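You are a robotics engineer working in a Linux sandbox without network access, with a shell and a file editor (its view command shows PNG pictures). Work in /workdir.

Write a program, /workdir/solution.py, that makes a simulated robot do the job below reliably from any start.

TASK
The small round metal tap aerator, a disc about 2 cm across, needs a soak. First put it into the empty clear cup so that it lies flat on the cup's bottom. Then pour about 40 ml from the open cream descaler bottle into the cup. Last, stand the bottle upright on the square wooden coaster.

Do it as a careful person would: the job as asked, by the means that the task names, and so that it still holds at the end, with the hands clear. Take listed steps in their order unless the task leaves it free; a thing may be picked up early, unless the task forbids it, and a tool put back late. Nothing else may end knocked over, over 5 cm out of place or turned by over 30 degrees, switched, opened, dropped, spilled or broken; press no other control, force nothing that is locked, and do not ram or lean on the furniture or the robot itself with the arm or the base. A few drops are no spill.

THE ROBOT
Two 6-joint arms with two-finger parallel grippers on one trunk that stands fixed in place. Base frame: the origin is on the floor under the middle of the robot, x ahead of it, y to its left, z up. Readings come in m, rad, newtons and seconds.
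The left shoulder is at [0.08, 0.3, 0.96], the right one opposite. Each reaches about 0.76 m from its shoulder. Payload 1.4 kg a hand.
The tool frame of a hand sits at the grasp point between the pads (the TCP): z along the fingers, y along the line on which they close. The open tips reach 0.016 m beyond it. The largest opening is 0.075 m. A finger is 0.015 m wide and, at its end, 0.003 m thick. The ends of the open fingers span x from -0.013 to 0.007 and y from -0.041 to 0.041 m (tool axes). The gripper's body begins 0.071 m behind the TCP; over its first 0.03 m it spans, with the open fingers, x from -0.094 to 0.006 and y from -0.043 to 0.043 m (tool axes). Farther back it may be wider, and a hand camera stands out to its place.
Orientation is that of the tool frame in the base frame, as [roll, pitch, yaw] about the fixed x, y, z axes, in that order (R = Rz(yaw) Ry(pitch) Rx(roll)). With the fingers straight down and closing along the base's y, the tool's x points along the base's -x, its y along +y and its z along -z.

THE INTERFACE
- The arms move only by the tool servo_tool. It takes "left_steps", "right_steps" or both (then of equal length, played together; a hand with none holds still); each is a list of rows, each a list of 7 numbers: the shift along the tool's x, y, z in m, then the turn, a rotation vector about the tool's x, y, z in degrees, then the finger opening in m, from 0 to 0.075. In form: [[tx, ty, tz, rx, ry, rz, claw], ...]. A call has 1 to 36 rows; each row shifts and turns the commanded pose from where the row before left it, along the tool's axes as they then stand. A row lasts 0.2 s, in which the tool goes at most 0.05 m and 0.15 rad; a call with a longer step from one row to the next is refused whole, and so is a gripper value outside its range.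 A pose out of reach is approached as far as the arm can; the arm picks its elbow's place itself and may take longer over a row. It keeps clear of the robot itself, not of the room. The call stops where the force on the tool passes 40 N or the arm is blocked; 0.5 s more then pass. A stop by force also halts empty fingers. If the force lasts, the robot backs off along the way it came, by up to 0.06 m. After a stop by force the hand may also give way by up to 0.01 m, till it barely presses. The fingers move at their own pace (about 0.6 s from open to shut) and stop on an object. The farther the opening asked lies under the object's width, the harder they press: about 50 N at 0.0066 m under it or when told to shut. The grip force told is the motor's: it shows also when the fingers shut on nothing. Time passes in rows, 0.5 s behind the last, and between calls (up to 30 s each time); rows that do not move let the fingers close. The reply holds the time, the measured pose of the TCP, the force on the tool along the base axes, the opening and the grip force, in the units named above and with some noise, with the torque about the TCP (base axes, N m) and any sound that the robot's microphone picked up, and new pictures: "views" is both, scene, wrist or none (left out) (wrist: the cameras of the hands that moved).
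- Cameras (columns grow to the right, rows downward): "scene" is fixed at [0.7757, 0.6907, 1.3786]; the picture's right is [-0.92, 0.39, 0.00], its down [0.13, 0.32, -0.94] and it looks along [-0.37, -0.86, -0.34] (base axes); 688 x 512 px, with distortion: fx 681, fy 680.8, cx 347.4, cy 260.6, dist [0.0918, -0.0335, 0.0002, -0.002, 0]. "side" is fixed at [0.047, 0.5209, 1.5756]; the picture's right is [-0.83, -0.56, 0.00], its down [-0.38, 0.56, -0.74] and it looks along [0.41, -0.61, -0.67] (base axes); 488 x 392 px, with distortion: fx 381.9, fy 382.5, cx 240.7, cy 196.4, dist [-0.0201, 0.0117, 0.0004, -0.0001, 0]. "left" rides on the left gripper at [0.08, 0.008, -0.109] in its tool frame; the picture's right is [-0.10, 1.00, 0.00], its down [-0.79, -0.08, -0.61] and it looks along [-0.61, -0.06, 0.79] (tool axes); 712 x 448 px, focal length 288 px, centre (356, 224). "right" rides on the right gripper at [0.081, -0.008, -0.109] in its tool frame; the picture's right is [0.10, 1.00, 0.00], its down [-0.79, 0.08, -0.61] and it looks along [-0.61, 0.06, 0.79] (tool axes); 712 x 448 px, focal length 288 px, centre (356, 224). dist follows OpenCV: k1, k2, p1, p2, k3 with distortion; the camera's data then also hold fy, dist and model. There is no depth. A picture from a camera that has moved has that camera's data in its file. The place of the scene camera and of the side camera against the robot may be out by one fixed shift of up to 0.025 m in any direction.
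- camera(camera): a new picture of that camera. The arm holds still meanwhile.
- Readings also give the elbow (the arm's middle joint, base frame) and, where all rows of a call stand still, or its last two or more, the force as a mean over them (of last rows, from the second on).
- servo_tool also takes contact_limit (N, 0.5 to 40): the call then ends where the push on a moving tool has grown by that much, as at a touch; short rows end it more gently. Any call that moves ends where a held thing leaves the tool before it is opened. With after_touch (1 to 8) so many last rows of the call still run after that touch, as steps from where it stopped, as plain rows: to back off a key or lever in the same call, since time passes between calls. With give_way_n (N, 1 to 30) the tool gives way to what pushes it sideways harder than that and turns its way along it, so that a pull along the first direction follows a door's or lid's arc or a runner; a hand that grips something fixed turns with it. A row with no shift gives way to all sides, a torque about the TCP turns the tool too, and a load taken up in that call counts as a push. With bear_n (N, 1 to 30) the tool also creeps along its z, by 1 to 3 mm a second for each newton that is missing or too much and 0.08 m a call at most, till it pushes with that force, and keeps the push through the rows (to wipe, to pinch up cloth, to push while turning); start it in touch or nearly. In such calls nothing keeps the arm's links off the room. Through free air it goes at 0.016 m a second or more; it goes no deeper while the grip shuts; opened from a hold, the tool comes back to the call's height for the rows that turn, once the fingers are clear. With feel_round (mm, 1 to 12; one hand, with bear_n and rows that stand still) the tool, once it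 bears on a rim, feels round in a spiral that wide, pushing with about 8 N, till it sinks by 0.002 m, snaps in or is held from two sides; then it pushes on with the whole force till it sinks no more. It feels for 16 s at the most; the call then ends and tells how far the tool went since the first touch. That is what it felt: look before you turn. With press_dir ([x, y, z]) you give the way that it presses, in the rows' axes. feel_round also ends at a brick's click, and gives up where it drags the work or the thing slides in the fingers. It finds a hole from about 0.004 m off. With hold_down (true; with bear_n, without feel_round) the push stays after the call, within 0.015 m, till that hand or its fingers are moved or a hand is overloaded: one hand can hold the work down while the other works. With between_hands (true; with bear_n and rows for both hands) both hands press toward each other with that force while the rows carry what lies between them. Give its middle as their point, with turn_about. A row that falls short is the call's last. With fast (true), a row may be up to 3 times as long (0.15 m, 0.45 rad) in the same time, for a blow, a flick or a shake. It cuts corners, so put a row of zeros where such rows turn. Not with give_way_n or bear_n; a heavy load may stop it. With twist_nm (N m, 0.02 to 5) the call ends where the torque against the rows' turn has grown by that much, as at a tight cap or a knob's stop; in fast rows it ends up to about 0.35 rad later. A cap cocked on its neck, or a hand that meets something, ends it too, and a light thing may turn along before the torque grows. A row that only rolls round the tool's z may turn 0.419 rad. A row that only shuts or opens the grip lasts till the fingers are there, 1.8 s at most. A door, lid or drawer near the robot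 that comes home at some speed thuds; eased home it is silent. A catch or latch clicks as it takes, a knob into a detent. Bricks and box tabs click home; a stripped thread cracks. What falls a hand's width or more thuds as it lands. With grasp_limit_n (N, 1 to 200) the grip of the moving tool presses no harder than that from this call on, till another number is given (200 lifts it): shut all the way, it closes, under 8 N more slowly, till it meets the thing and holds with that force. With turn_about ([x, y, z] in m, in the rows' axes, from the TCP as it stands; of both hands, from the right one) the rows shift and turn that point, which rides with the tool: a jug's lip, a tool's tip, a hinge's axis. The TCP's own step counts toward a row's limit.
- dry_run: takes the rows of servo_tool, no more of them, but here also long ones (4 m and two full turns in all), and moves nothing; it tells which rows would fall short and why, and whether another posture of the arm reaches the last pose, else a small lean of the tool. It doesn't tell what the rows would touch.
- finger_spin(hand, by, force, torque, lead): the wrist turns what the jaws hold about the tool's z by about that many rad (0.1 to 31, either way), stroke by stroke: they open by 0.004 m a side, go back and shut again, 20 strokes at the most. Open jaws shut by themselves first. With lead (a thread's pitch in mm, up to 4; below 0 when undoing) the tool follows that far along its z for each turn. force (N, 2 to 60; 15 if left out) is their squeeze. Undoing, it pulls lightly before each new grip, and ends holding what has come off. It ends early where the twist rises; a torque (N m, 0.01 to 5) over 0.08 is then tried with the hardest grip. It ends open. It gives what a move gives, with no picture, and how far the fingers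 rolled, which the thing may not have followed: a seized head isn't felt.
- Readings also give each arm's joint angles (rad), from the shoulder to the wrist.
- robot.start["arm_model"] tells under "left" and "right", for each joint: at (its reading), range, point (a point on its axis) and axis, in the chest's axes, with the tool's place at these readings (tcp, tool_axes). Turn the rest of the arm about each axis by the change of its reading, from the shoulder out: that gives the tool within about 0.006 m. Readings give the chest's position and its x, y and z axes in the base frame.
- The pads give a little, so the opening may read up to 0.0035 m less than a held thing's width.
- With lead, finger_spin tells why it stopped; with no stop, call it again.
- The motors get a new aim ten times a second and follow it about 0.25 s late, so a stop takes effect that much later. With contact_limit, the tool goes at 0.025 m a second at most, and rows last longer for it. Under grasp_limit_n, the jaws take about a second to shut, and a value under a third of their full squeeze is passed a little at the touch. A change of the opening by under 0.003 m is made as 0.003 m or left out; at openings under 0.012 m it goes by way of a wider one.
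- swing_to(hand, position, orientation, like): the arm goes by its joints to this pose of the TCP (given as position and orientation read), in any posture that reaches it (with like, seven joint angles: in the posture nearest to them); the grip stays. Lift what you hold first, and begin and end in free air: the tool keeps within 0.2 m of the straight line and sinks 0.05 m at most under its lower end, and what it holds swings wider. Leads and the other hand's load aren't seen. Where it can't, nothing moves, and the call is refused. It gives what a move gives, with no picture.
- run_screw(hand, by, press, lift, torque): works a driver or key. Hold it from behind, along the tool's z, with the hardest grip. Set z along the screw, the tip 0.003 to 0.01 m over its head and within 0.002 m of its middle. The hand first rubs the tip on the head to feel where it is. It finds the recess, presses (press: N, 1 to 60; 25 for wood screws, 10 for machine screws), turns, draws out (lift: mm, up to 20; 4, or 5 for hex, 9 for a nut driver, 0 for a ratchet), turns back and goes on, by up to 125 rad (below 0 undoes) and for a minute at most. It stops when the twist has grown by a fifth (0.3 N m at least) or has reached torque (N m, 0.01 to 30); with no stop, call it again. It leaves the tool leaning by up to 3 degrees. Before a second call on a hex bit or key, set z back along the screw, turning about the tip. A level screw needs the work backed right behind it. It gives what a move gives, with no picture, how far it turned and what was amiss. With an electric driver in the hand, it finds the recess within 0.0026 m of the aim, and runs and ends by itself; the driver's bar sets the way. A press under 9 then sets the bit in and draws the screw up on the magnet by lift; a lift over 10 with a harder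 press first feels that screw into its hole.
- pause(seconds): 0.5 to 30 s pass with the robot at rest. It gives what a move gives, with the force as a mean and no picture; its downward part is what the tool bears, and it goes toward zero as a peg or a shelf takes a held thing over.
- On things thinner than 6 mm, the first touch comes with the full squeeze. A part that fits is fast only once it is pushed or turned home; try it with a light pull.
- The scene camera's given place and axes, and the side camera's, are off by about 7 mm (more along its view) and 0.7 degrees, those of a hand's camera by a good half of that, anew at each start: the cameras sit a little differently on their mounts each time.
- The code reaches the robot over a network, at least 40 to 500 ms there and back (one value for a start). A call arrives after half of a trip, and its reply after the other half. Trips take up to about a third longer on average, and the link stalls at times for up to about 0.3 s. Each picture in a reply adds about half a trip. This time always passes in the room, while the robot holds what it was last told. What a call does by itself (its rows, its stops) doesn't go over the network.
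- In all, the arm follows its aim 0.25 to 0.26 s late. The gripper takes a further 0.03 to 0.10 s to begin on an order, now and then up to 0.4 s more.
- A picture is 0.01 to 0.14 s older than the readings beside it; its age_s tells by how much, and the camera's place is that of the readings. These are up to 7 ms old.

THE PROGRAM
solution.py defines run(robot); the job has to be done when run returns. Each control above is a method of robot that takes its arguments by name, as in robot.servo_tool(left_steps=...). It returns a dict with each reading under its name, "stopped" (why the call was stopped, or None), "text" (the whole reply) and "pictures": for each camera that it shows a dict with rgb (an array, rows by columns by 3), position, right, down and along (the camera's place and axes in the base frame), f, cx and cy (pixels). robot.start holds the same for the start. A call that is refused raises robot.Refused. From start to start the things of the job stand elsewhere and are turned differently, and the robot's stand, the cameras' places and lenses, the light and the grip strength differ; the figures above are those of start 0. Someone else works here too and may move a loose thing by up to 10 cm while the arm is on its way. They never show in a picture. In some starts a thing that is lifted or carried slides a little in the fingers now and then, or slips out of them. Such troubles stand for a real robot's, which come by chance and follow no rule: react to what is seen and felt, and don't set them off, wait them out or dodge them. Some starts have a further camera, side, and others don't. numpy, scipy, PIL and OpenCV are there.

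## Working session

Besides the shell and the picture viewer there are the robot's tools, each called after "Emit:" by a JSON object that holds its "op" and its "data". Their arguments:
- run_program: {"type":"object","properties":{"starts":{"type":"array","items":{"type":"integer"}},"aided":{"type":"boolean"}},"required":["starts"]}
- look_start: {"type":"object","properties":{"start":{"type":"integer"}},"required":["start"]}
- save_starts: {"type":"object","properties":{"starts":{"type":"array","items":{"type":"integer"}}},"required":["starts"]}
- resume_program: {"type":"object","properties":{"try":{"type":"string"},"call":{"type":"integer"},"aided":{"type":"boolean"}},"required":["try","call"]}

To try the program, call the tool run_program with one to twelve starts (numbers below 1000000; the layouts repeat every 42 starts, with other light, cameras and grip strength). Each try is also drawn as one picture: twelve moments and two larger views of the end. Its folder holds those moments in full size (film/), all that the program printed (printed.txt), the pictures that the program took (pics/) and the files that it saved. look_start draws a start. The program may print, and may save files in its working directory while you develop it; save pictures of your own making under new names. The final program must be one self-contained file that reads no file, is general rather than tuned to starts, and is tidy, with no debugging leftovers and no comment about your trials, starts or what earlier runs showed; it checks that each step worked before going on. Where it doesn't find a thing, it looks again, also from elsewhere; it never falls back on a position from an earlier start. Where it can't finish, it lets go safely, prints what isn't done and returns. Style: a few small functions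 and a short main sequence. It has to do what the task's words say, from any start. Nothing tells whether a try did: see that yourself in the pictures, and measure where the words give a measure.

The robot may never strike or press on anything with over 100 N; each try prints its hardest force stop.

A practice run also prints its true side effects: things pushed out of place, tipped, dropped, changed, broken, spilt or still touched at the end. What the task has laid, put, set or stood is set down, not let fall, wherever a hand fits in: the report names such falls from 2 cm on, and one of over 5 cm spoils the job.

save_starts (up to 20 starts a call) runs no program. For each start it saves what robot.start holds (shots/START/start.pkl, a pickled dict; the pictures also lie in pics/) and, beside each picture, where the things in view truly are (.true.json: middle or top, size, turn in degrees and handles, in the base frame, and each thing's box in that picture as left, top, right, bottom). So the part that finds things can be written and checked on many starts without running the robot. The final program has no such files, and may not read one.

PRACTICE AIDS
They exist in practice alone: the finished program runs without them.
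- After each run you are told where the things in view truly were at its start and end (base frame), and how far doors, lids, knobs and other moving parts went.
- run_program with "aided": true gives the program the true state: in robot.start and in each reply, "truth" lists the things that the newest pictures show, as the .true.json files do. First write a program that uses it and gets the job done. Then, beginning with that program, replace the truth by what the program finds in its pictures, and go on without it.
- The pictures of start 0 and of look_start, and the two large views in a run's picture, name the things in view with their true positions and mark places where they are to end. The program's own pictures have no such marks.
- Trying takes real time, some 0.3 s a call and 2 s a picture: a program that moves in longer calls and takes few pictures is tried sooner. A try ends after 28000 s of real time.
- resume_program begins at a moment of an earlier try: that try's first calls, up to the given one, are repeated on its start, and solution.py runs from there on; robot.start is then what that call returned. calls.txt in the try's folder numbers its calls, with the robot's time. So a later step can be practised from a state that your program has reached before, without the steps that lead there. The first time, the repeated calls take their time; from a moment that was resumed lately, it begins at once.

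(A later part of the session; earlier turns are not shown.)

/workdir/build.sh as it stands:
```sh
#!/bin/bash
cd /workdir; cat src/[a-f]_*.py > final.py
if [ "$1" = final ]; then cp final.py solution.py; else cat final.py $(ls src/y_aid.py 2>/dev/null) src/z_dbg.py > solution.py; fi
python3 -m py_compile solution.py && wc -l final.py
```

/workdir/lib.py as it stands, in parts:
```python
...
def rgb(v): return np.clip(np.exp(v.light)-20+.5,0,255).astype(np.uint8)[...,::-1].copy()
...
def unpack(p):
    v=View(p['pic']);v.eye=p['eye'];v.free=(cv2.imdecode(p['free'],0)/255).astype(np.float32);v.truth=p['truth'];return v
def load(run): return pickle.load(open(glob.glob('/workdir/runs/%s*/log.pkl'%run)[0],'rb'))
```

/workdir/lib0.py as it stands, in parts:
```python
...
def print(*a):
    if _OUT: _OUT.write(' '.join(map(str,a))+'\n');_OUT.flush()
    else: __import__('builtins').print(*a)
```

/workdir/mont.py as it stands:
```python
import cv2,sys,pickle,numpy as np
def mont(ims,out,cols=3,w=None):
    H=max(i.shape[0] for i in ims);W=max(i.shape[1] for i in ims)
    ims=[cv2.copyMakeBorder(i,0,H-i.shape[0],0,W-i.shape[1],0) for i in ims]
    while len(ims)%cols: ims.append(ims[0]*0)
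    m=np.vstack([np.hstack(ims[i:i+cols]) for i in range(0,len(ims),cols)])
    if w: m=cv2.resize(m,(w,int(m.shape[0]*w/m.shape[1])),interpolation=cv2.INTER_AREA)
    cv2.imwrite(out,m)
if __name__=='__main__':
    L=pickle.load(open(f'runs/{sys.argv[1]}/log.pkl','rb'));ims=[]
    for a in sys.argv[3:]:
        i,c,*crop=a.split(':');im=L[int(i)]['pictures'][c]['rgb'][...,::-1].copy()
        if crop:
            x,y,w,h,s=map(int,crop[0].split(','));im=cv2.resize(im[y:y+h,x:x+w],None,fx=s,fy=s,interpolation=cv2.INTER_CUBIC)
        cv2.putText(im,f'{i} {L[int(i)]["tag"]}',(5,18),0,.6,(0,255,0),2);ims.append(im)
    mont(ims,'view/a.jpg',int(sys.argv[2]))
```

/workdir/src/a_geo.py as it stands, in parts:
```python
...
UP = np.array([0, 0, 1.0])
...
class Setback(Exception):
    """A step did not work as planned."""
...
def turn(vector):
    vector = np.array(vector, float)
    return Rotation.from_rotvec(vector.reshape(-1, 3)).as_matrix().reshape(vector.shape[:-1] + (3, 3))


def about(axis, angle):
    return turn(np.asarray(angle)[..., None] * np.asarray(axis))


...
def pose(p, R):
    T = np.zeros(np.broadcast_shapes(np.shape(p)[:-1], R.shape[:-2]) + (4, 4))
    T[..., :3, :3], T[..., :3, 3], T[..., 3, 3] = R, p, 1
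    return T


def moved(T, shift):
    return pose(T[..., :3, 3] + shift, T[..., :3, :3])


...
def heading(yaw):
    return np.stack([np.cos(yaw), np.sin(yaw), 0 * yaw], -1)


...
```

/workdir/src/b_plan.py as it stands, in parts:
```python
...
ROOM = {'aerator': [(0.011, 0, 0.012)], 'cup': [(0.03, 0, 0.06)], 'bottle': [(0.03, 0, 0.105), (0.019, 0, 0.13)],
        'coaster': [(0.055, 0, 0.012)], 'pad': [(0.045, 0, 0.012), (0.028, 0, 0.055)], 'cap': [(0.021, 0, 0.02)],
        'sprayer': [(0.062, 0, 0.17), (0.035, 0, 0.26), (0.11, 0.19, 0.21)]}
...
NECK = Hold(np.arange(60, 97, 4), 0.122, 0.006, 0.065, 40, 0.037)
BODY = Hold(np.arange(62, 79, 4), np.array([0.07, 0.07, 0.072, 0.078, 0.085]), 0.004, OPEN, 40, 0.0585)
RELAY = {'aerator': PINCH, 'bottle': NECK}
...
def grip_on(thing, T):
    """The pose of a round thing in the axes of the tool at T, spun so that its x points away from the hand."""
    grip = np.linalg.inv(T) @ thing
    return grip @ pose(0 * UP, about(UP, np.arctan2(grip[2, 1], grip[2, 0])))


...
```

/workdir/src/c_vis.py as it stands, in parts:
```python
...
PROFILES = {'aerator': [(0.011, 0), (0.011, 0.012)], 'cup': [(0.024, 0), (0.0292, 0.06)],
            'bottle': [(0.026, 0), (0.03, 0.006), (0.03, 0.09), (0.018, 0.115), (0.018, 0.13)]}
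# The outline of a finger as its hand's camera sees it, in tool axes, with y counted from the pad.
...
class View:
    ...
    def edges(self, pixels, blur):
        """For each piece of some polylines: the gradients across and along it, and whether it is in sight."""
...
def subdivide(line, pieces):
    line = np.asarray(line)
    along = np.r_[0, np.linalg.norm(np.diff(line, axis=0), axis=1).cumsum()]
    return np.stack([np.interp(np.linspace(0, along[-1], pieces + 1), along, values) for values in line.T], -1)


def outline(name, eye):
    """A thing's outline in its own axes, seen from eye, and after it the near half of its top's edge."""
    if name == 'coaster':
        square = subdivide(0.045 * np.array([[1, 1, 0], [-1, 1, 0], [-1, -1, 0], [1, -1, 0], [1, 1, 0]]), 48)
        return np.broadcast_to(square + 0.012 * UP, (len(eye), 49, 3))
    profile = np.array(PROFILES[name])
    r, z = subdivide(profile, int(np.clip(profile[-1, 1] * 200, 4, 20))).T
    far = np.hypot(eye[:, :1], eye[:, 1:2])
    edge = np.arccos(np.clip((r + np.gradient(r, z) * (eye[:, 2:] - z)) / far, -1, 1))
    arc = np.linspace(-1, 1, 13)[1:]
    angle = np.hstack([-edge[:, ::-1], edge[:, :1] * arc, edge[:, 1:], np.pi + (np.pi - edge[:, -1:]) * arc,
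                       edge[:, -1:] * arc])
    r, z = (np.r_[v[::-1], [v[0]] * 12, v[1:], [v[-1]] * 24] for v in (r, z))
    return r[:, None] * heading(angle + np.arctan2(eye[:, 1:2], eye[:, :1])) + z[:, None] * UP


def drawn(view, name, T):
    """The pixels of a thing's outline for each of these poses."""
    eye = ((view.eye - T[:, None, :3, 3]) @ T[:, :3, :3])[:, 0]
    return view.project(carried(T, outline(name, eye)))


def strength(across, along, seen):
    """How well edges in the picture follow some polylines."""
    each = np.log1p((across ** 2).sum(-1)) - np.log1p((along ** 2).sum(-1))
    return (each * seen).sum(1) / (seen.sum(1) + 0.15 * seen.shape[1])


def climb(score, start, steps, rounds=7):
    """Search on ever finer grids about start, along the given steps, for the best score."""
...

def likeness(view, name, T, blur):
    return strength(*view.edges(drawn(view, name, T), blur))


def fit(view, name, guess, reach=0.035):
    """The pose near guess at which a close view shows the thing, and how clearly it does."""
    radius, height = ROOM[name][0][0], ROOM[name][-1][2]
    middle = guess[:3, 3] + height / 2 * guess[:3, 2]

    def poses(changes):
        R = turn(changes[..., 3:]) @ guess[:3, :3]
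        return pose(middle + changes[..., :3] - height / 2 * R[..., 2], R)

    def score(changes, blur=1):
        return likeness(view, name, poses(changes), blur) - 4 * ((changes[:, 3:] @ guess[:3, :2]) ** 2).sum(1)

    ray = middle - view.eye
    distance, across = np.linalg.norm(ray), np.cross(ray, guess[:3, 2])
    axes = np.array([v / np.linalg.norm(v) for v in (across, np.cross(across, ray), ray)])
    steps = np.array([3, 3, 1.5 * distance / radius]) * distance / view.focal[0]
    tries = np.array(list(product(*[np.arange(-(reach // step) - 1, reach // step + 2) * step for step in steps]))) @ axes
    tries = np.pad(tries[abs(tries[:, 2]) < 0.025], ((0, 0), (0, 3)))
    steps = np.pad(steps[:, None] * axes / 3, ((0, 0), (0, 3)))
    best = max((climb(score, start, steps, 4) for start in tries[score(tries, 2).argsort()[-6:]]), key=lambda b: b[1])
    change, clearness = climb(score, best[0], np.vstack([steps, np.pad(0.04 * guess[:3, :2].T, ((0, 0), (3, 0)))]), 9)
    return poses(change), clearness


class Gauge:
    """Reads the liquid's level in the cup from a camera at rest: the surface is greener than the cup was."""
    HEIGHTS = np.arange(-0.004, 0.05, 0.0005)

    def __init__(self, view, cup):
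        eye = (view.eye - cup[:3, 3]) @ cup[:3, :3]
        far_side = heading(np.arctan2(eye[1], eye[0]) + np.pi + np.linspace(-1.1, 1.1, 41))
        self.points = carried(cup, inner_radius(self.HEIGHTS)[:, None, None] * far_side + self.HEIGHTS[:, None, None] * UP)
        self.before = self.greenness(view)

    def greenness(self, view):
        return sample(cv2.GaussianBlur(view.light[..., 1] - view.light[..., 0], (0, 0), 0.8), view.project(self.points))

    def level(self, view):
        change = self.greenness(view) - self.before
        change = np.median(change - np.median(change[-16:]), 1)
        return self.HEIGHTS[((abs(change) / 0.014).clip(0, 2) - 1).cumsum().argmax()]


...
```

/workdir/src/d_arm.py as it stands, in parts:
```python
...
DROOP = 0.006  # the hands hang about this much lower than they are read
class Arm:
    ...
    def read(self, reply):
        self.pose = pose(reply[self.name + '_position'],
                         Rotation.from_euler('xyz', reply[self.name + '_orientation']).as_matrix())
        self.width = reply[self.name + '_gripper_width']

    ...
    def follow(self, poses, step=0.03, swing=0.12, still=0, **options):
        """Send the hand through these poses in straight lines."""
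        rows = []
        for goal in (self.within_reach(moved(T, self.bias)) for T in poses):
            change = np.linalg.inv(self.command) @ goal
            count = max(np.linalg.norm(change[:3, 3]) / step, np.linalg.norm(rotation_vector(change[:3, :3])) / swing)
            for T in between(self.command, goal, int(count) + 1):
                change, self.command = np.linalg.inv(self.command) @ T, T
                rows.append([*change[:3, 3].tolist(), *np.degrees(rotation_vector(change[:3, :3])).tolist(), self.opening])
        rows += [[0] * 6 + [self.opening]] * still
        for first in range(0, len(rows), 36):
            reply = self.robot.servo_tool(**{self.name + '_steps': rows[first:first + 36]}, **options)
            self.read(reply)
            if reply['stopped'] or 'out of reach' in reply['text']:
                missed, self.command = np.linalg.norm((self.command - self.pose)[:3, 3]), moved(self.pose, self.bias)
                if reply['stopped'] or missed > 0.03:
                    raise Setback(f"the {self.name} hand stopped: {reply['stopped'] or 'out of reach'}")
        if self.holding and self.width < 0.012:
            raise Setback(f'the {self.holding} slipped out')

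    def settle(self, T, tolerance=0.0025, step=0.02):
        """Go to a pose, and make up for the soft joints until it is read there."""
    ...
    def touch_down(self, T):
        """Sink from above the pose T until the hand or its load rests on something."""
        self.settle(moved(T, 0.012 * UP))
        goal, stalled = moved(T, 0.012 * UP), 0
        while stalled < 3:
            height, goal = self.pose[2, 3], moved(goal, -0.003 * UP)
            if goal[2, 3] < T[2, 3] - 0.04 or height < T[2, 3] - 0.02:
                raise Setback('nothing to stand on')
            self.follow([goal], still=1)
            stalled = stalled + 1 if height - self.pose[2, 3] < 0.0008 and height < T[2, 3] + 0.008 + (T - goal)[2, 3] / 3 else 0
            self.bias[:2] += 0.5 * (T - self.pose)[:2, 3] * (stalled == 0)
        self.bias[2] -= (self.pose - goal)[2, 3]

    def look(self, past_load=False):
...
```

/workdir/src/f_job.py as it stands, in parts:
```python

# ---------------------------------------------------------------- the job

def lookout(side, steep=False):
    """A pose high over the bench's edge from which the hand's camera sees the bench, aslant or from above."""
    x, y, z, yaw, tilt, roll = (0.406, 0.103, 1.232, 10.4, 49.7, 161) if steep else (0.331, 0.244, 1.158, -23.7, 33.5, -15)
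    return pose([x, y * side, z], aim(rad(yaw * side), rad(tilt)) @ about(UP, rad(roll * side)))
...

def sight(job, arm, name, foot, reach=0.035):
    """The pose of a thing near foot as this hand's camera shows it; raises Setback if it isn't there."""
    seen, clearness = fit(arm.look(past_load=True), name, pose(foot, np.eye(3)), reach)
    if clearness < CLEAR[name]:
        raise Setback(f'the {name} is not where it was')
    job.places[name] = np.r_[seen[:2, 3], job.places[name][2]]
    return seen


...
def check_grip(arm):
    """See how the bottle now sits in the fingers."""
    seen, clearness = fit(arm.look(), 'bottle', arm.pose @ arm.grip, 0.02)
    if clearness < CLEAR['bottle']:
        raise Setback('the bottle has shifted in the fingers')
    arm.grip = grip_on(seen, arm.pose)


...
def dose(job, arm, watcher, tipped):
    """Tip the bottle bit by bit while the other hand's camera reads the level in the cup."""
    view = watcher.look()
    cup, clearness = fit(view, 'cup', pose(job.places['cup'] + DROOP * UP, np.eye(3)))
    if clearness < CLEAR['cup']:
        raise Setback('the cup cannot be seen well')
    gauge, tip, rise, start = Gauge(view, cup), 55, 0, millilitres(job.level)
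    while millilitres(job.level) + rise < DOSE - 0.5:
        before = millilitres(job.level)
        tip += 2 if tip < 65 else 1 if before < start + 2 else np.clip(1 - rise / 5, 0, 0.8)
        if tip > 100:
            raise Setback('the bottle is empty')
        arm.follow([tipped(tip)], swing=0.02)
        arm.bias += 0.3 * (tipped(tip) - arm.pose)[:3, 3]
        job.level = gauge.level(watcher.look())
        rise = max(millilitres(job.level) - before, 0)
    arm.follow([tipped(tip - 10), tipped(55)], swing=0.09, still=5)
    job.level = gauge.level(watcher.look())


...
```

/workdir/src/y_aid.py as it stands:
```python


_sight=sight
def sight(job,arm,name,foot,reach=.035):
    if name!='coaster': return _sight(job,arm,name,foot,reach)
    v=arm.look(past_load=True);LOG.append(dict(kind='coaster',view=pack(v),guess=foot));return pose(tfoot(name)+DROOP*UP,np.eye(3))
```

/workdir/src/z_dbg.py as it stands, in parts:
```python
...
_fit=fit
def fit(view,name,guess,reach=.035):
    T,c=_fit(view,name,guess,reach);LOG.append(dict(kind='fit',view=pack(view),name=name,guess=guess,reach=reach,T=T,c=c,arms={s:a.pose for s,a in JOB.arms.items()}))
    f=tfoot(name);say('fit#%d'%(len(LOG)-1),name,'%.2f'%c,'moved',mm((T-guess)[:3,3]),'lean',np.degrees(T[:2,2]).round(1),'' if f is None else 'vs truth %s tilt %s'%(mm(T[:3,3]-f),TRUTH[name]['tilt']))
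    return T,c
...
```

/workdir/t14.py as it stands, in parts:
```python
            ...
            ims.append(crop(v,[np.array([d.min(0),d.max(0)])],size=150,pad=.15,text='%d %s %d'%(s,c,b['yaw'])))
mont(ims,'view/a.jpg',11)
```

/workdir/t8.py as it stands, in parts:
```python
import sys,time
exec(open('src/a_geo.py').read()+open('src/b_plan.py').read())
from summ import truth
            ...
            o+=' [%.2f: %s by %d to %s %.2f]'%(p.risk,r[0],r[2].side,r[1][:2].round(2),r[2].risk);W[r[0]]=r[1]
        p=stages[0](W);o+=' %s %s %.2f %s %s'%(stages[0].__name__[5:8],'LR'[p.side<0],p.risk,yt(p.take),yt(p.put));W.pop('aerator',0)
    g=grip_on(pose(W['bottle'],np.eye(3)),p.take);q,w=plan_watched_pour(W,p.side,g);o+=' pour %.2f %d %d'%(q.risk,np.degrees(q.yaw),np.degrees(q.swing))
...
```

```bash
cd /workdir && python3 - <<'EOF'
import re
s=open('src/c_vis.py').read()
a=s.index("def outline(name, eye):");b=s.index("def drawn(view")
s=s[:a]+'''def outline(name, eye):
    """A thing's outline in its own axes, seen from eye: side, foot, side, and the edge of its top."""
    if name == 'coaster':
        square = subdivide(0.045 * np.array([[1, 1, 0], [-1, 1, 0], [-1, -1, 0], [1, -1, 0], [1, 1, 0]]), 48)
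        return np.broadcast_to(square + 0.012 * UP, (len(eye), 49, 3))
    profile = np.array(PROFILES[name])
    r, z = subdivide(profile, int(np.clip(profile[-1, 1] * 200, 4, 20))).T
    far = np.hypot(eye[:, :1], eye[:, 1:2])
    edge = np.arccos(np.clip((r + np.gradient(r, z) * (eye[:, 2:] - z)) / far, -1, 1))
    arc = np.linspace(-1, 1, 13)[1:]
    back = np.where((eye[:, 2:] > z[-1]) | (name == 'cup'), np.pi + (np.pi - edge[:, -1:]) * arc, -edge[:, -1:] * arc)
    angle = np.hstack([-edge[:, ::-1], edge[:, :1] * arc, edge[:, 1:], back, edge[:, -1:] * arc])
    r, z = (np.r_[v[::-1], [v[0]] * 12, v[1:], [v[-1]] * 24] for v in (r, z))
    return r[:, None] * heading(angle + np.arctan2(eye[:, 1:2], eye[:, :1])) + z[:, None] * UP


'''+s[b:]
a=s.index("def likeness(");b=s.index("class Gauge")
s=s[:a]+'''def likeness(view, name, T, blur):
    score = strength(*view.edges(drawn(view, name, T), blur))
    if name == 'bottle':  # the label's dark band looks like a foot, but the sides run on past it
        below = drawn(view, 'below bottle', T)
        score -= 0.25 * sum(strength(*view.edges(side, blur)).clip(0) for side in (below[:, :5], below[:, 16:21]))
    return score


def fit(view, name, guess, reach):
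    """The pose at which a close view shows the thing, within about reach along guess's axes, and how clearly."""
    radius, height = ROOM[name][0][0], ROOM[name][-1][2]
    middle = guess[:3, 3] + height / 2 * guess[:3, 2]

    def poses(changes):
        R = turn(changes[..., 3:]) @ guess[:3, :3]
        return pose(middle + changes[..., :3] - height / 2 * R[..., 2], R)

    def doubt(changes):
        return ((changes[:, :3] @ guess[:3, :3] / reach) ** 2).sum(1) / 2 + 4 * (changes[:, 3:] ** 2).sum(1)

    def score(changes, blur=1):
        return likeness(view, name, poses(changes), blur) - doubt(changes)

    ray = middle - view.eye
    distance, across = np.linalg.norm(ray), np.cross(ray, guess[:3, 2])
    axes = np.array([v / np.linalg.norm(v) for v in (across, np.cross(across, ray), ray)])
    steps = np.array([3, 3, 1.5 * distance / radius]) * distance / view.focal[0]
    tries = np.array(list(product(*[np.arange(-n, n + 1) for n in np.max(reach) // steps + 1]))) * steps @ axes
    tries, steps = (np.pad(shifts, ((0, 0), (0, 3))) for shifts in (tries, steps[:, None] * axes / 3))
    tries = tries[doubt(tries) < 0.8]
    best = max((climb(score, start, steps, 4) for start in tries[score(tries, 2).argsort()[-6:]]), key=lambda b: b[1])
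    change, clearness = climb(score, best[0], np.vstack([steps, np.pad(0.04 * guess[:3, :2].T, ((0, 0), (3, 0)))]), 9)
    return poses(change), clearness + doubt(change[None])[0]


'''+s[b:]
s=s.replace("(0.018, 0.115), (0.018, 0.13)]}","(0.018, 0.115), (0.018, 0.13)],\n            'below bottle': [(0.03, -0.02), (0.03, 0)]}")
open('src/c_vis.py','w').write(s)
EOF
cat > t15.py <<'EOF'
from lib import *
L=load('012');ims=[]
def show(v,name,G,reach,txt):
    t=time.time();T,c=fit(v,name,G,np.array(reach));im=rgb(v)
    for X,col in((G,(255,80,0)),(T,(0,255,0))):
        for p in drawn(v,name,X[None])[0]: cv2.circle(im,(int(p[0]*16),int(p[1]*16)),20,col,-1,cv2.LINE_AA,4)
    cv2.putText(im,'%s %s %.2f'%(txt,name,c),(3,14),0,.5,(255,255,255),1);ims.append(im);print(txt,c,T[:3,3],(T-G)[:3,3]*1e3,np.degrees(T[:2,2]),time.time()-t);return T
T=show(unpack(L[7]['view']),'bottle',L[7]['guess'],[.04,.04,.022],'7')
T=show(unpack(L[8]['view']),'bottle',pose(T[:3,3],np.eye(3)),[.015,.015,.012],'8')
A=L[8]['arms'][-1]
g=np.linalg.inv(L[9]['arms'][-1])@L[9]['guess'];g=g@pose([0,0,(T-L[8]['T'])[2,3]],np.eye(3))
for i in(9,10,48):
    T=show(unpack(L[i]['view']),'bottle',L[i]['arms'][-1]@g,[.01,.005,.02],str(i));g=grip_on(T,L[i]['arms'][-1]);print(g[:3,3]*1e3)
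mont(ims,'view/a.jpg',2)
EOF
python3 t15.py
```

```text
7 2.736253023147583 [ 0.7462 -0.1616  0.9105] [3.1808 9.3965 4.4785] [-2.1035 -2.8403] 0.547905445098877
8 2.7848470211029053 [ 0.7383 -0.1687  0.9062] [-7.9297 -7.0853 -4.2327] [0.2531 0.    ] 0.28536438941955566
9 2.134570837020874 [ 0.7365 -0.1642  0.9435] [-1.3228  1.4476 14.1636] [2.9477 0.8142] 0.2640829086303711
[62.6577  1.8663 23.6572]
10 2.157440185546875 [ 0.6277 -0.2263  0.9262] [ 0.0753 -1.2622 -0.4518] [-18.545   20.5072] 0.2478940486907959
[63.8109  1.6997 22.9899]
48 2.3918166160583496 [ 0.5147 -0.3122  0.9453] [-1.      2.0713  1.2459] [ 2.4697 -0.4555] 0.2447648048400879
[62.9709  3.7254 21.5639]
```

View /workdir/view/a.jpg

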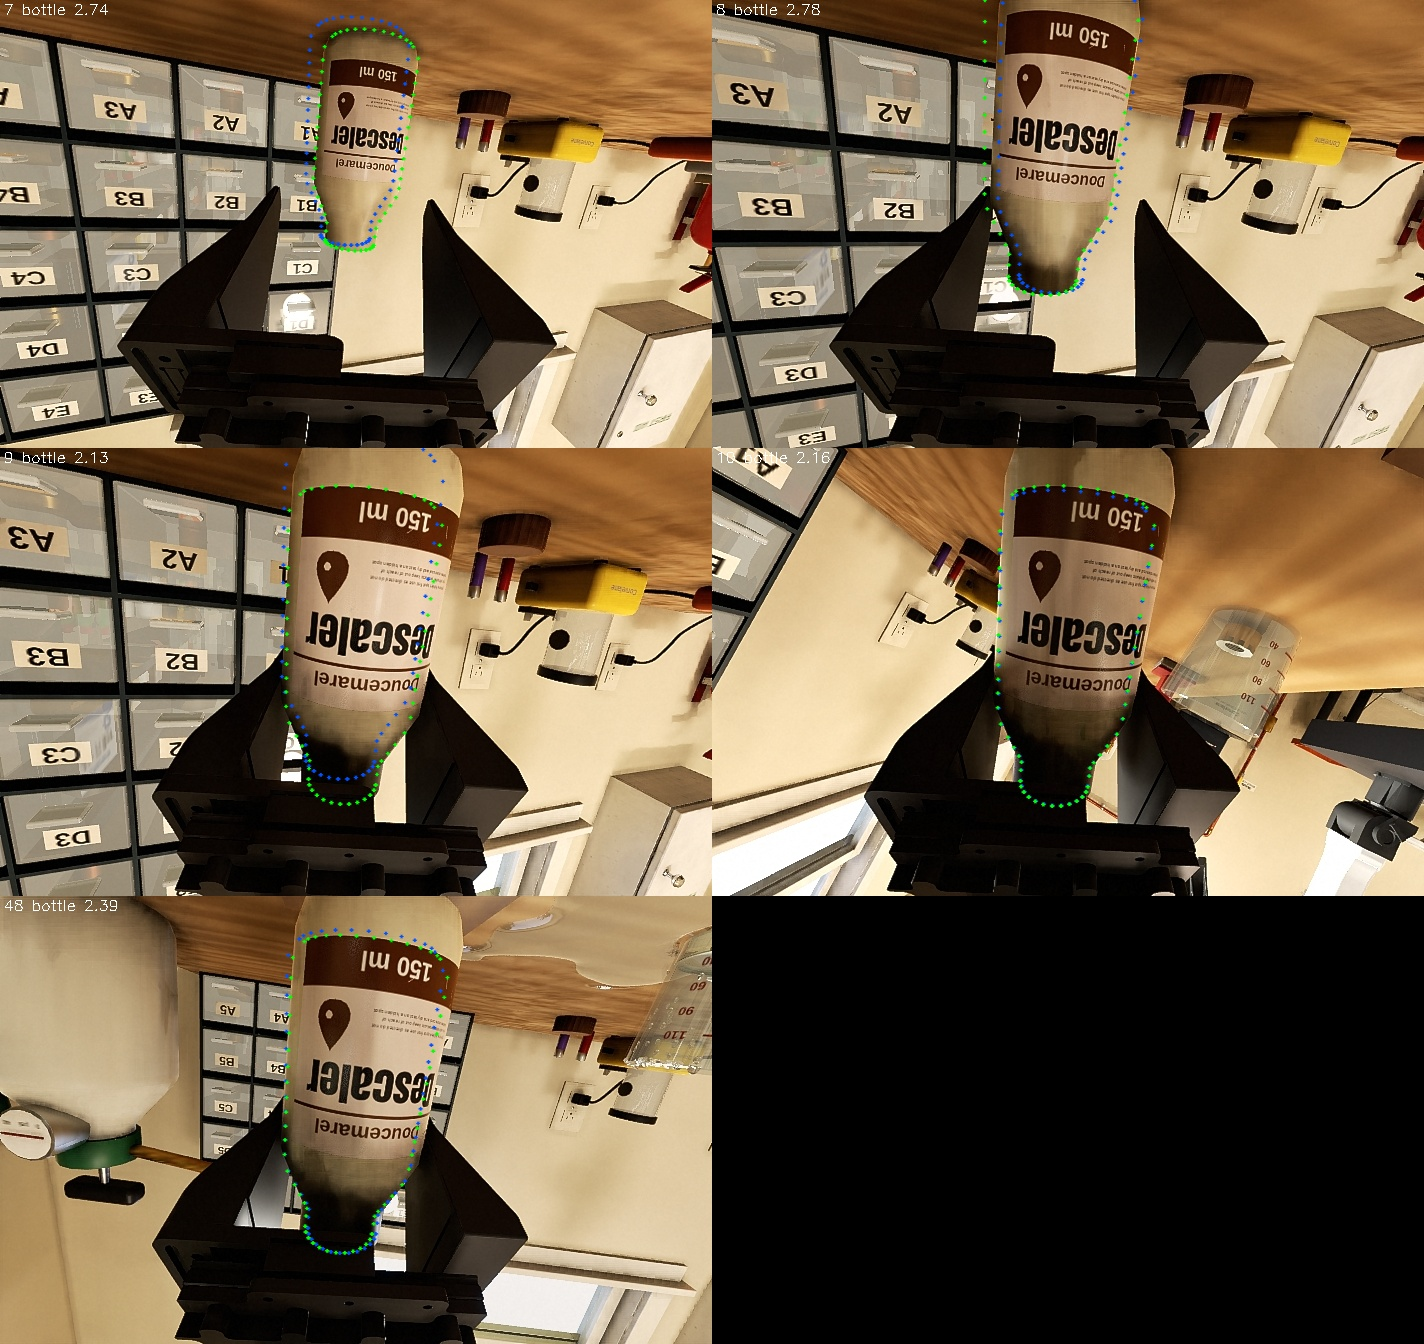

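```bash
cd /workdir && python3 - <<'EOF'
def sub(f,a,b):
    s=open(f).read();assert s.count(a)==1,(f,a,s.count(a));open(f,'w').write(s.replace(a,b))
sub('src/c_vis.py','''    score = strength(*view.edges(drawn(view, name, T), blur))
    if name == 'bottle':  # the label's dark band looks like a foot, but the sides run on past it
        below = drawn(view, 'below bottle', T)
        score -= 0.25 * sum(strength(*view.edges(side, blur)).clip(0) for side in (below[:, :5], below[:, 16:21]))
    return score
''','''    """How well the picture shows a thing at each of these poses."""
    across, along, seen = view.edges(drawn(view, name, T), blur)
    if name != 'bottle':
        return strength(across, along, seen)
    # The label's dark band has edges like the foot, but the foot is greyer than what is below and the sides end there.
    across[:, 20:32] *= across[:, 20:32, 1:] > 0
    below = drawn(view, 'below bottle', T)
    return strength(across, along, seen) - sum(strength(*view.edges(side, blur)).clip(0) / 4
                                               for side in (below[:, :5], below[:, 16:21]))
''')
sub('src/b_plan.py','np.array([0.07, 0.07, 0.072, 0.078, 0.085]), 0.004','np.array([0.06, 0.061, 0.067, 0.075, 0.084]), 0.002')
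sub('src/d_arm.py',"self.command = np.linalg.norm((self.command - self.pose)[:3, 3]), moved(self.pose, self.bias)","self.command = np.linalg.norm((self.command - self.pose)[:3, 3]), self.pose")
s=open('src/d_arm.py').read();a=s.index("        self.settle(moved(T, 0.012 * UP))");b=s.index("        self.bias[2] -= ")
s=s[:a]+'''        goal, stalled = moved(T, 0.012 * UP), 0
        self.follow([goal], 0.01)
        while stalled < 3 + max((self.pose - T)[2, 3] - 0.008, 0) / 0.005:
            height, goal = self.pose[2, 3], moved(goal, -0.003 * UP)
            if height < T[2, 3] - 0.025:
                raise Setback('there is nothing to stand on')
            self.bias[:2] += 0.5 * (T - self.pose)[:2, 3] * (stalled == 0)
            self.follow([goal], still=1)
            stalled = stalled + 1 if height - self.pose[2, 3] < 0.0008 else 0
'''+s[b:]
open('src/d_arm.py','w').write(s)
sub('src/f_job.py',"def sight(job, arm, name, foot, reach=0.035):","def sight(job, arm, name, foot, reach=WIDE):")
sub('src/f_job.py',"pose(job.places['cup'] + DROOP * UP, np.eye(3)))","pose(job.places['cup'] + DROOP * UP, np.eye(3)), WIDE)")
sub('src/f_job.py',"arm.pose @ arm.grip, 0.02)","arm.pose @ arm.grip, (0.012, 0.005, 0.02))")
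sub('src/f_job.py',"# ---------------------------------------------------------------- the job\n","# ---------------------------------------------------------------- the job\n\nWIDE = (0.04, 0.04, 0.022)  # how far a thing may seem to be from where another camera placed it\n\n")
sub('src/z_dbg.py',"def fit(view,name,guess,reach=.035):","def fit(view,name,guess,reach):")
sub('src/y_aid.py',"reach=.035","reach=WIDE")
EOF
python3 - <<'EOF'
from lib import *
L=load('012');v=unpack(L[7]['view'])
T=pose(np.array([0.7462,-0.1616,0.9105]),about([1,0,0],.05)@about([0,1,0],-.037))
a,b,c=v.edges(drawn(v,'bottle',T[None]),1);print(a[0,18:34].T.round(1))
EOF
python3 t15.py; python3 t8.py 2>&1 | tail -40
```

```text
[[ 8.2  4.1  0.9  1.5  1.2  2.2  1.3 -0.2 -1.7 -1.  -0.9 -0.9  1.2  1.3 -1.8  2.7]
 [13.4  5.9  2.4  4.2  4.9  8.5  7.8  6.4  5.3  6.8  7.1  6.9  7.4  3.7 -1.1  6.4]]
7 2.736253023147583 [ 0.7462 -0.1616  0.9105] [3.1808 9.3965 4.4785] [-2.1035 -2.8403] 0.48803091049194336
8 2.7848470211029053 [ 0.7383 -0.1687  0.9062] [-7.9297 -7.0853 -4.2327] [0.2531 0.    ] 0.24506354331970215
9 1.340152382850647 [ 0.7341 -0.1642  0.942 ] [-3.712   1.4316 12.6909] [3.1771 0.3101] 0.24896240234375
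[64.8802  2.5783 22.0978]
10 2.6076371669769287 [ 0.6256 -0.2356  0.9182] [-1.1947 -8.1725 -7.2614] [-17.5273  18.562 ] 0.23693037033081055
[75.2806  4.7793 19.2817]
48 2.2263166904449463 [ 0.5103 -0.3105  0.9323] [ 1.9895  0.7406 -2.2025] [-1.705 -0.734] 0.2540121078491211
[76.6514  5.6037 21.8892]
 0 ins L 0.03 -41/47 -25/48 pou R 0.26 -16/66 -28/66 pour 0.28 31 70 watch 0.31 -42/48 0.28 coa 0.03 1s
 1 ins R 0.33 7/47 17/48 pou R 0.30 18/70 -1/70 pour 0.09 70 59 watch 0.15 -43/48 0.24 coa 0.00 1s
 2 ins L 0.65 -76/25 -42/32 pou R 0.25 -42/66 4/66 pour 0.08 46 -59 watch 0.10 -59/48 0.24 coa 0.00 1s
 3 ins L 0.77 -26/35 -21/35 pou L 0.67 -8/74 -41/74 pour 0.08 -43 59 watch 0.13 50/48 0.24 coa 0.00 1s
 4 ins L 0.07 -1/42 -24/44 pou R 0.62 20/74 28/74 pour 0.01 30 -50 watch 0.10 -67/48 0.24 coa 0.00 1s
 5 ins L 0.71 -15/25 -25/23 pou R 0.42 -6/70 -10/70 pour 0.07 42 -59 watch 0.11 -60/48 0.24 coa 0.01 1s
 6 ins R 0.74 23/45 23/52 pou R 0.59 -30/62 12/62 pour 0.16 30 70 watch 0.46 -39/48 0.33 coa 0.00 1s
 7 ins R 0.04 14/47 28/48 pou R 0.49 -18/70 -15/70 pour 0.12 43 50 watch 0.21 -56/48 0.28 coa 0.12 1s
 8 ins L 0.50 -10/50 -12/59 [0.97: bottle by -1 to [0.69 0.03] 0.00] pou L 0.27 -30/66 -32/66 pour 0.45 -27 -70 watch 0.62 26/48 0.40 coa 0.00 2s
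 9 ins L 0.87 -20/50 -24/68 pou R 0.94 19/78 19/78 pour 0.76 39 70 watch 0.33 -24/48 0.33 coa 0.00 6s
10 ins R 0.03 37/47 26/48 [0.91: bottle by 1 to [0.63 0.09] 0.00] pou R 0.32 34/70 13/70 pour 0.26 56 70 watch 0.13 -39/48 0.24 coa 0.00 1s
11 ins L 0.02 -1/32 -39/31 pou L 0.24 -49/66 -50/66 pour 0.09 -84 -59 watch 0.15 35/48 0.24 coa 0.00 1s
12 ins L 0.63 15/52 -35/52 pou R 0.56 20/62 15/62 pour 0.07 37 -59 watch 0.15 -61/48 0.24 coa 0.00 1s
13 ins R 0.02 40/27 24/27 pou R 0.24 -6/66 13/66 pour 0.08 39 -59 watch 0.12 -61/48 0.24 coa 0.00 1s
14 ins L 0.66 -16/29 -21/27 pou L 0.26 -11/66 -40/66 pour 0.17 -74 -70 watch 0.10 51/48 0.24 coa 0.00 1s
15 ins L 0.22 -23/47 -6/52 [1.11: bottle by -1 to [ 0.63 -0.06] 0.00] pou L 0.24 -32/66 -43/66 pour 0.11 -36 -59 watch 0.52 27/48 0.33 coa 0.00 2s
16 [1.15: aerator by 1 to [0.57 0.03] 0.66] ins L 0.76 2/50 -8/64 pou L 0.73 -36/78 -49/78 pour 0.23 -38 -70 watch 0.33 18/48 0.28 coa 0.00 6s
17 ins L 0.65 -1/50 -25/48 pou R 0.40 30/70 15/70 pour 0.15 67 70 watch 0.10 -51/48 0.24 coa 0.00 1s
18 ins L 0.07 -20/42 -2/44 pou L 0.24 -28/66 -42/66 pour 0.18 -47 -59 watch 0.36 23/48 0.33 coa 0.00 1s
19 ins L 0.54 22/50 -9/59 pou L 0.72 -26/70 -40/70 pour 0.87 -24 -59 watch 0.51 10/48 0.40 coa 0.38 1s
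20 [1.30: bottle by 1 to [0.69 0.03] 0.00] ins L 0.77 11/52 -12/52 pou L 0.38 -23/70 -35/70 pour 0.28 -49 -59 watch 0.33 21/48 0.33 coa 0.00 2s
21 [1.51: aerator by 1 to [0.6  0.06] 0.72] [1.31: bottle by -1 to [ 0.75 -0.15] 0.00] ins R 0.80 33/50 19/64 pou R 0.75 -2/74 -11/74 pour 0.65 27 70 watch 0.54 -19/48 0.33 coa 0.01 5s
22 ins L 0.69 -16/29 -23/40 pou R 0.33 17/70 0/70 pour 0.14 49 70 watch 0.15 -40/48 0.24 coa 0.00 1s
23 ins L 0.80 -31/35 -26/35 pou R 0.56 16/62 20/62 pour 0.07 31 -59 watch 0.15 -60/48 0.24 coa 0.00 2s
24 [0.90: bottle by -1 to [ 0.69 -0.06] 0.09] ins L 0.90 -16/54 -28/56 pou R 0.27 -1/66 15/66 pour 0.07 35 -59 watch 0.15 -54/48 0.24 coa 0.00 8s
25 ins L 0.50 3/50 -27/47 [3.00: bottle by -1 to [ 0.72 -0.15] 0.80] pou R 0.24 12/66 24/66 pour 0.19 61 59 watch 0.18 -44/48 0.24 coa 0.00 2s
26 ins L 0.01 3/40 -30/40 pou R 0.45 21/70 25/70 pour 0.07 44 -59 watch 0.10 -64/48 0.24 coa 0.00 1s
27 ins L 0.24 -62/40 -19/40 pou L 0.24 -35/66 -44/66 pour 0.15 -57 -70 watch 0.14 38/48 0.24 coa 0.00 1s
28 ins L 0.45 5/47 -21/52 pou R 0.59 9/74 21/74 pour 0.40 39 70 watch 0.23 -30/48 0.28 coa 0.00 1s
29 ins R 0.03 20/47 20/48 pou R 0.25 -39/66 -4/66 pour 0.12 50 59 watch 0.24 -34/48 0.28 coa 0.00 1s
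30 ins R 0.69 81/47 9/52 pou R 0.24 15/66 -13/66 pour 0.08 47 59 watch 0.25 -39/48 0.28 coa 0.00 1s
31 ins L 0.59 -3/50 -22/56 [0.88: bottle by -1 to [ 0.66 -0.06] 0.00] pou L 0.45 -30/70 -41/70 pour 0.50 -44 -70 watch 0.30 21/48 0.28 coa 0.00 1s
```

```bash
cd /workdir && ./build.sh
```

```text
831 final.py
```

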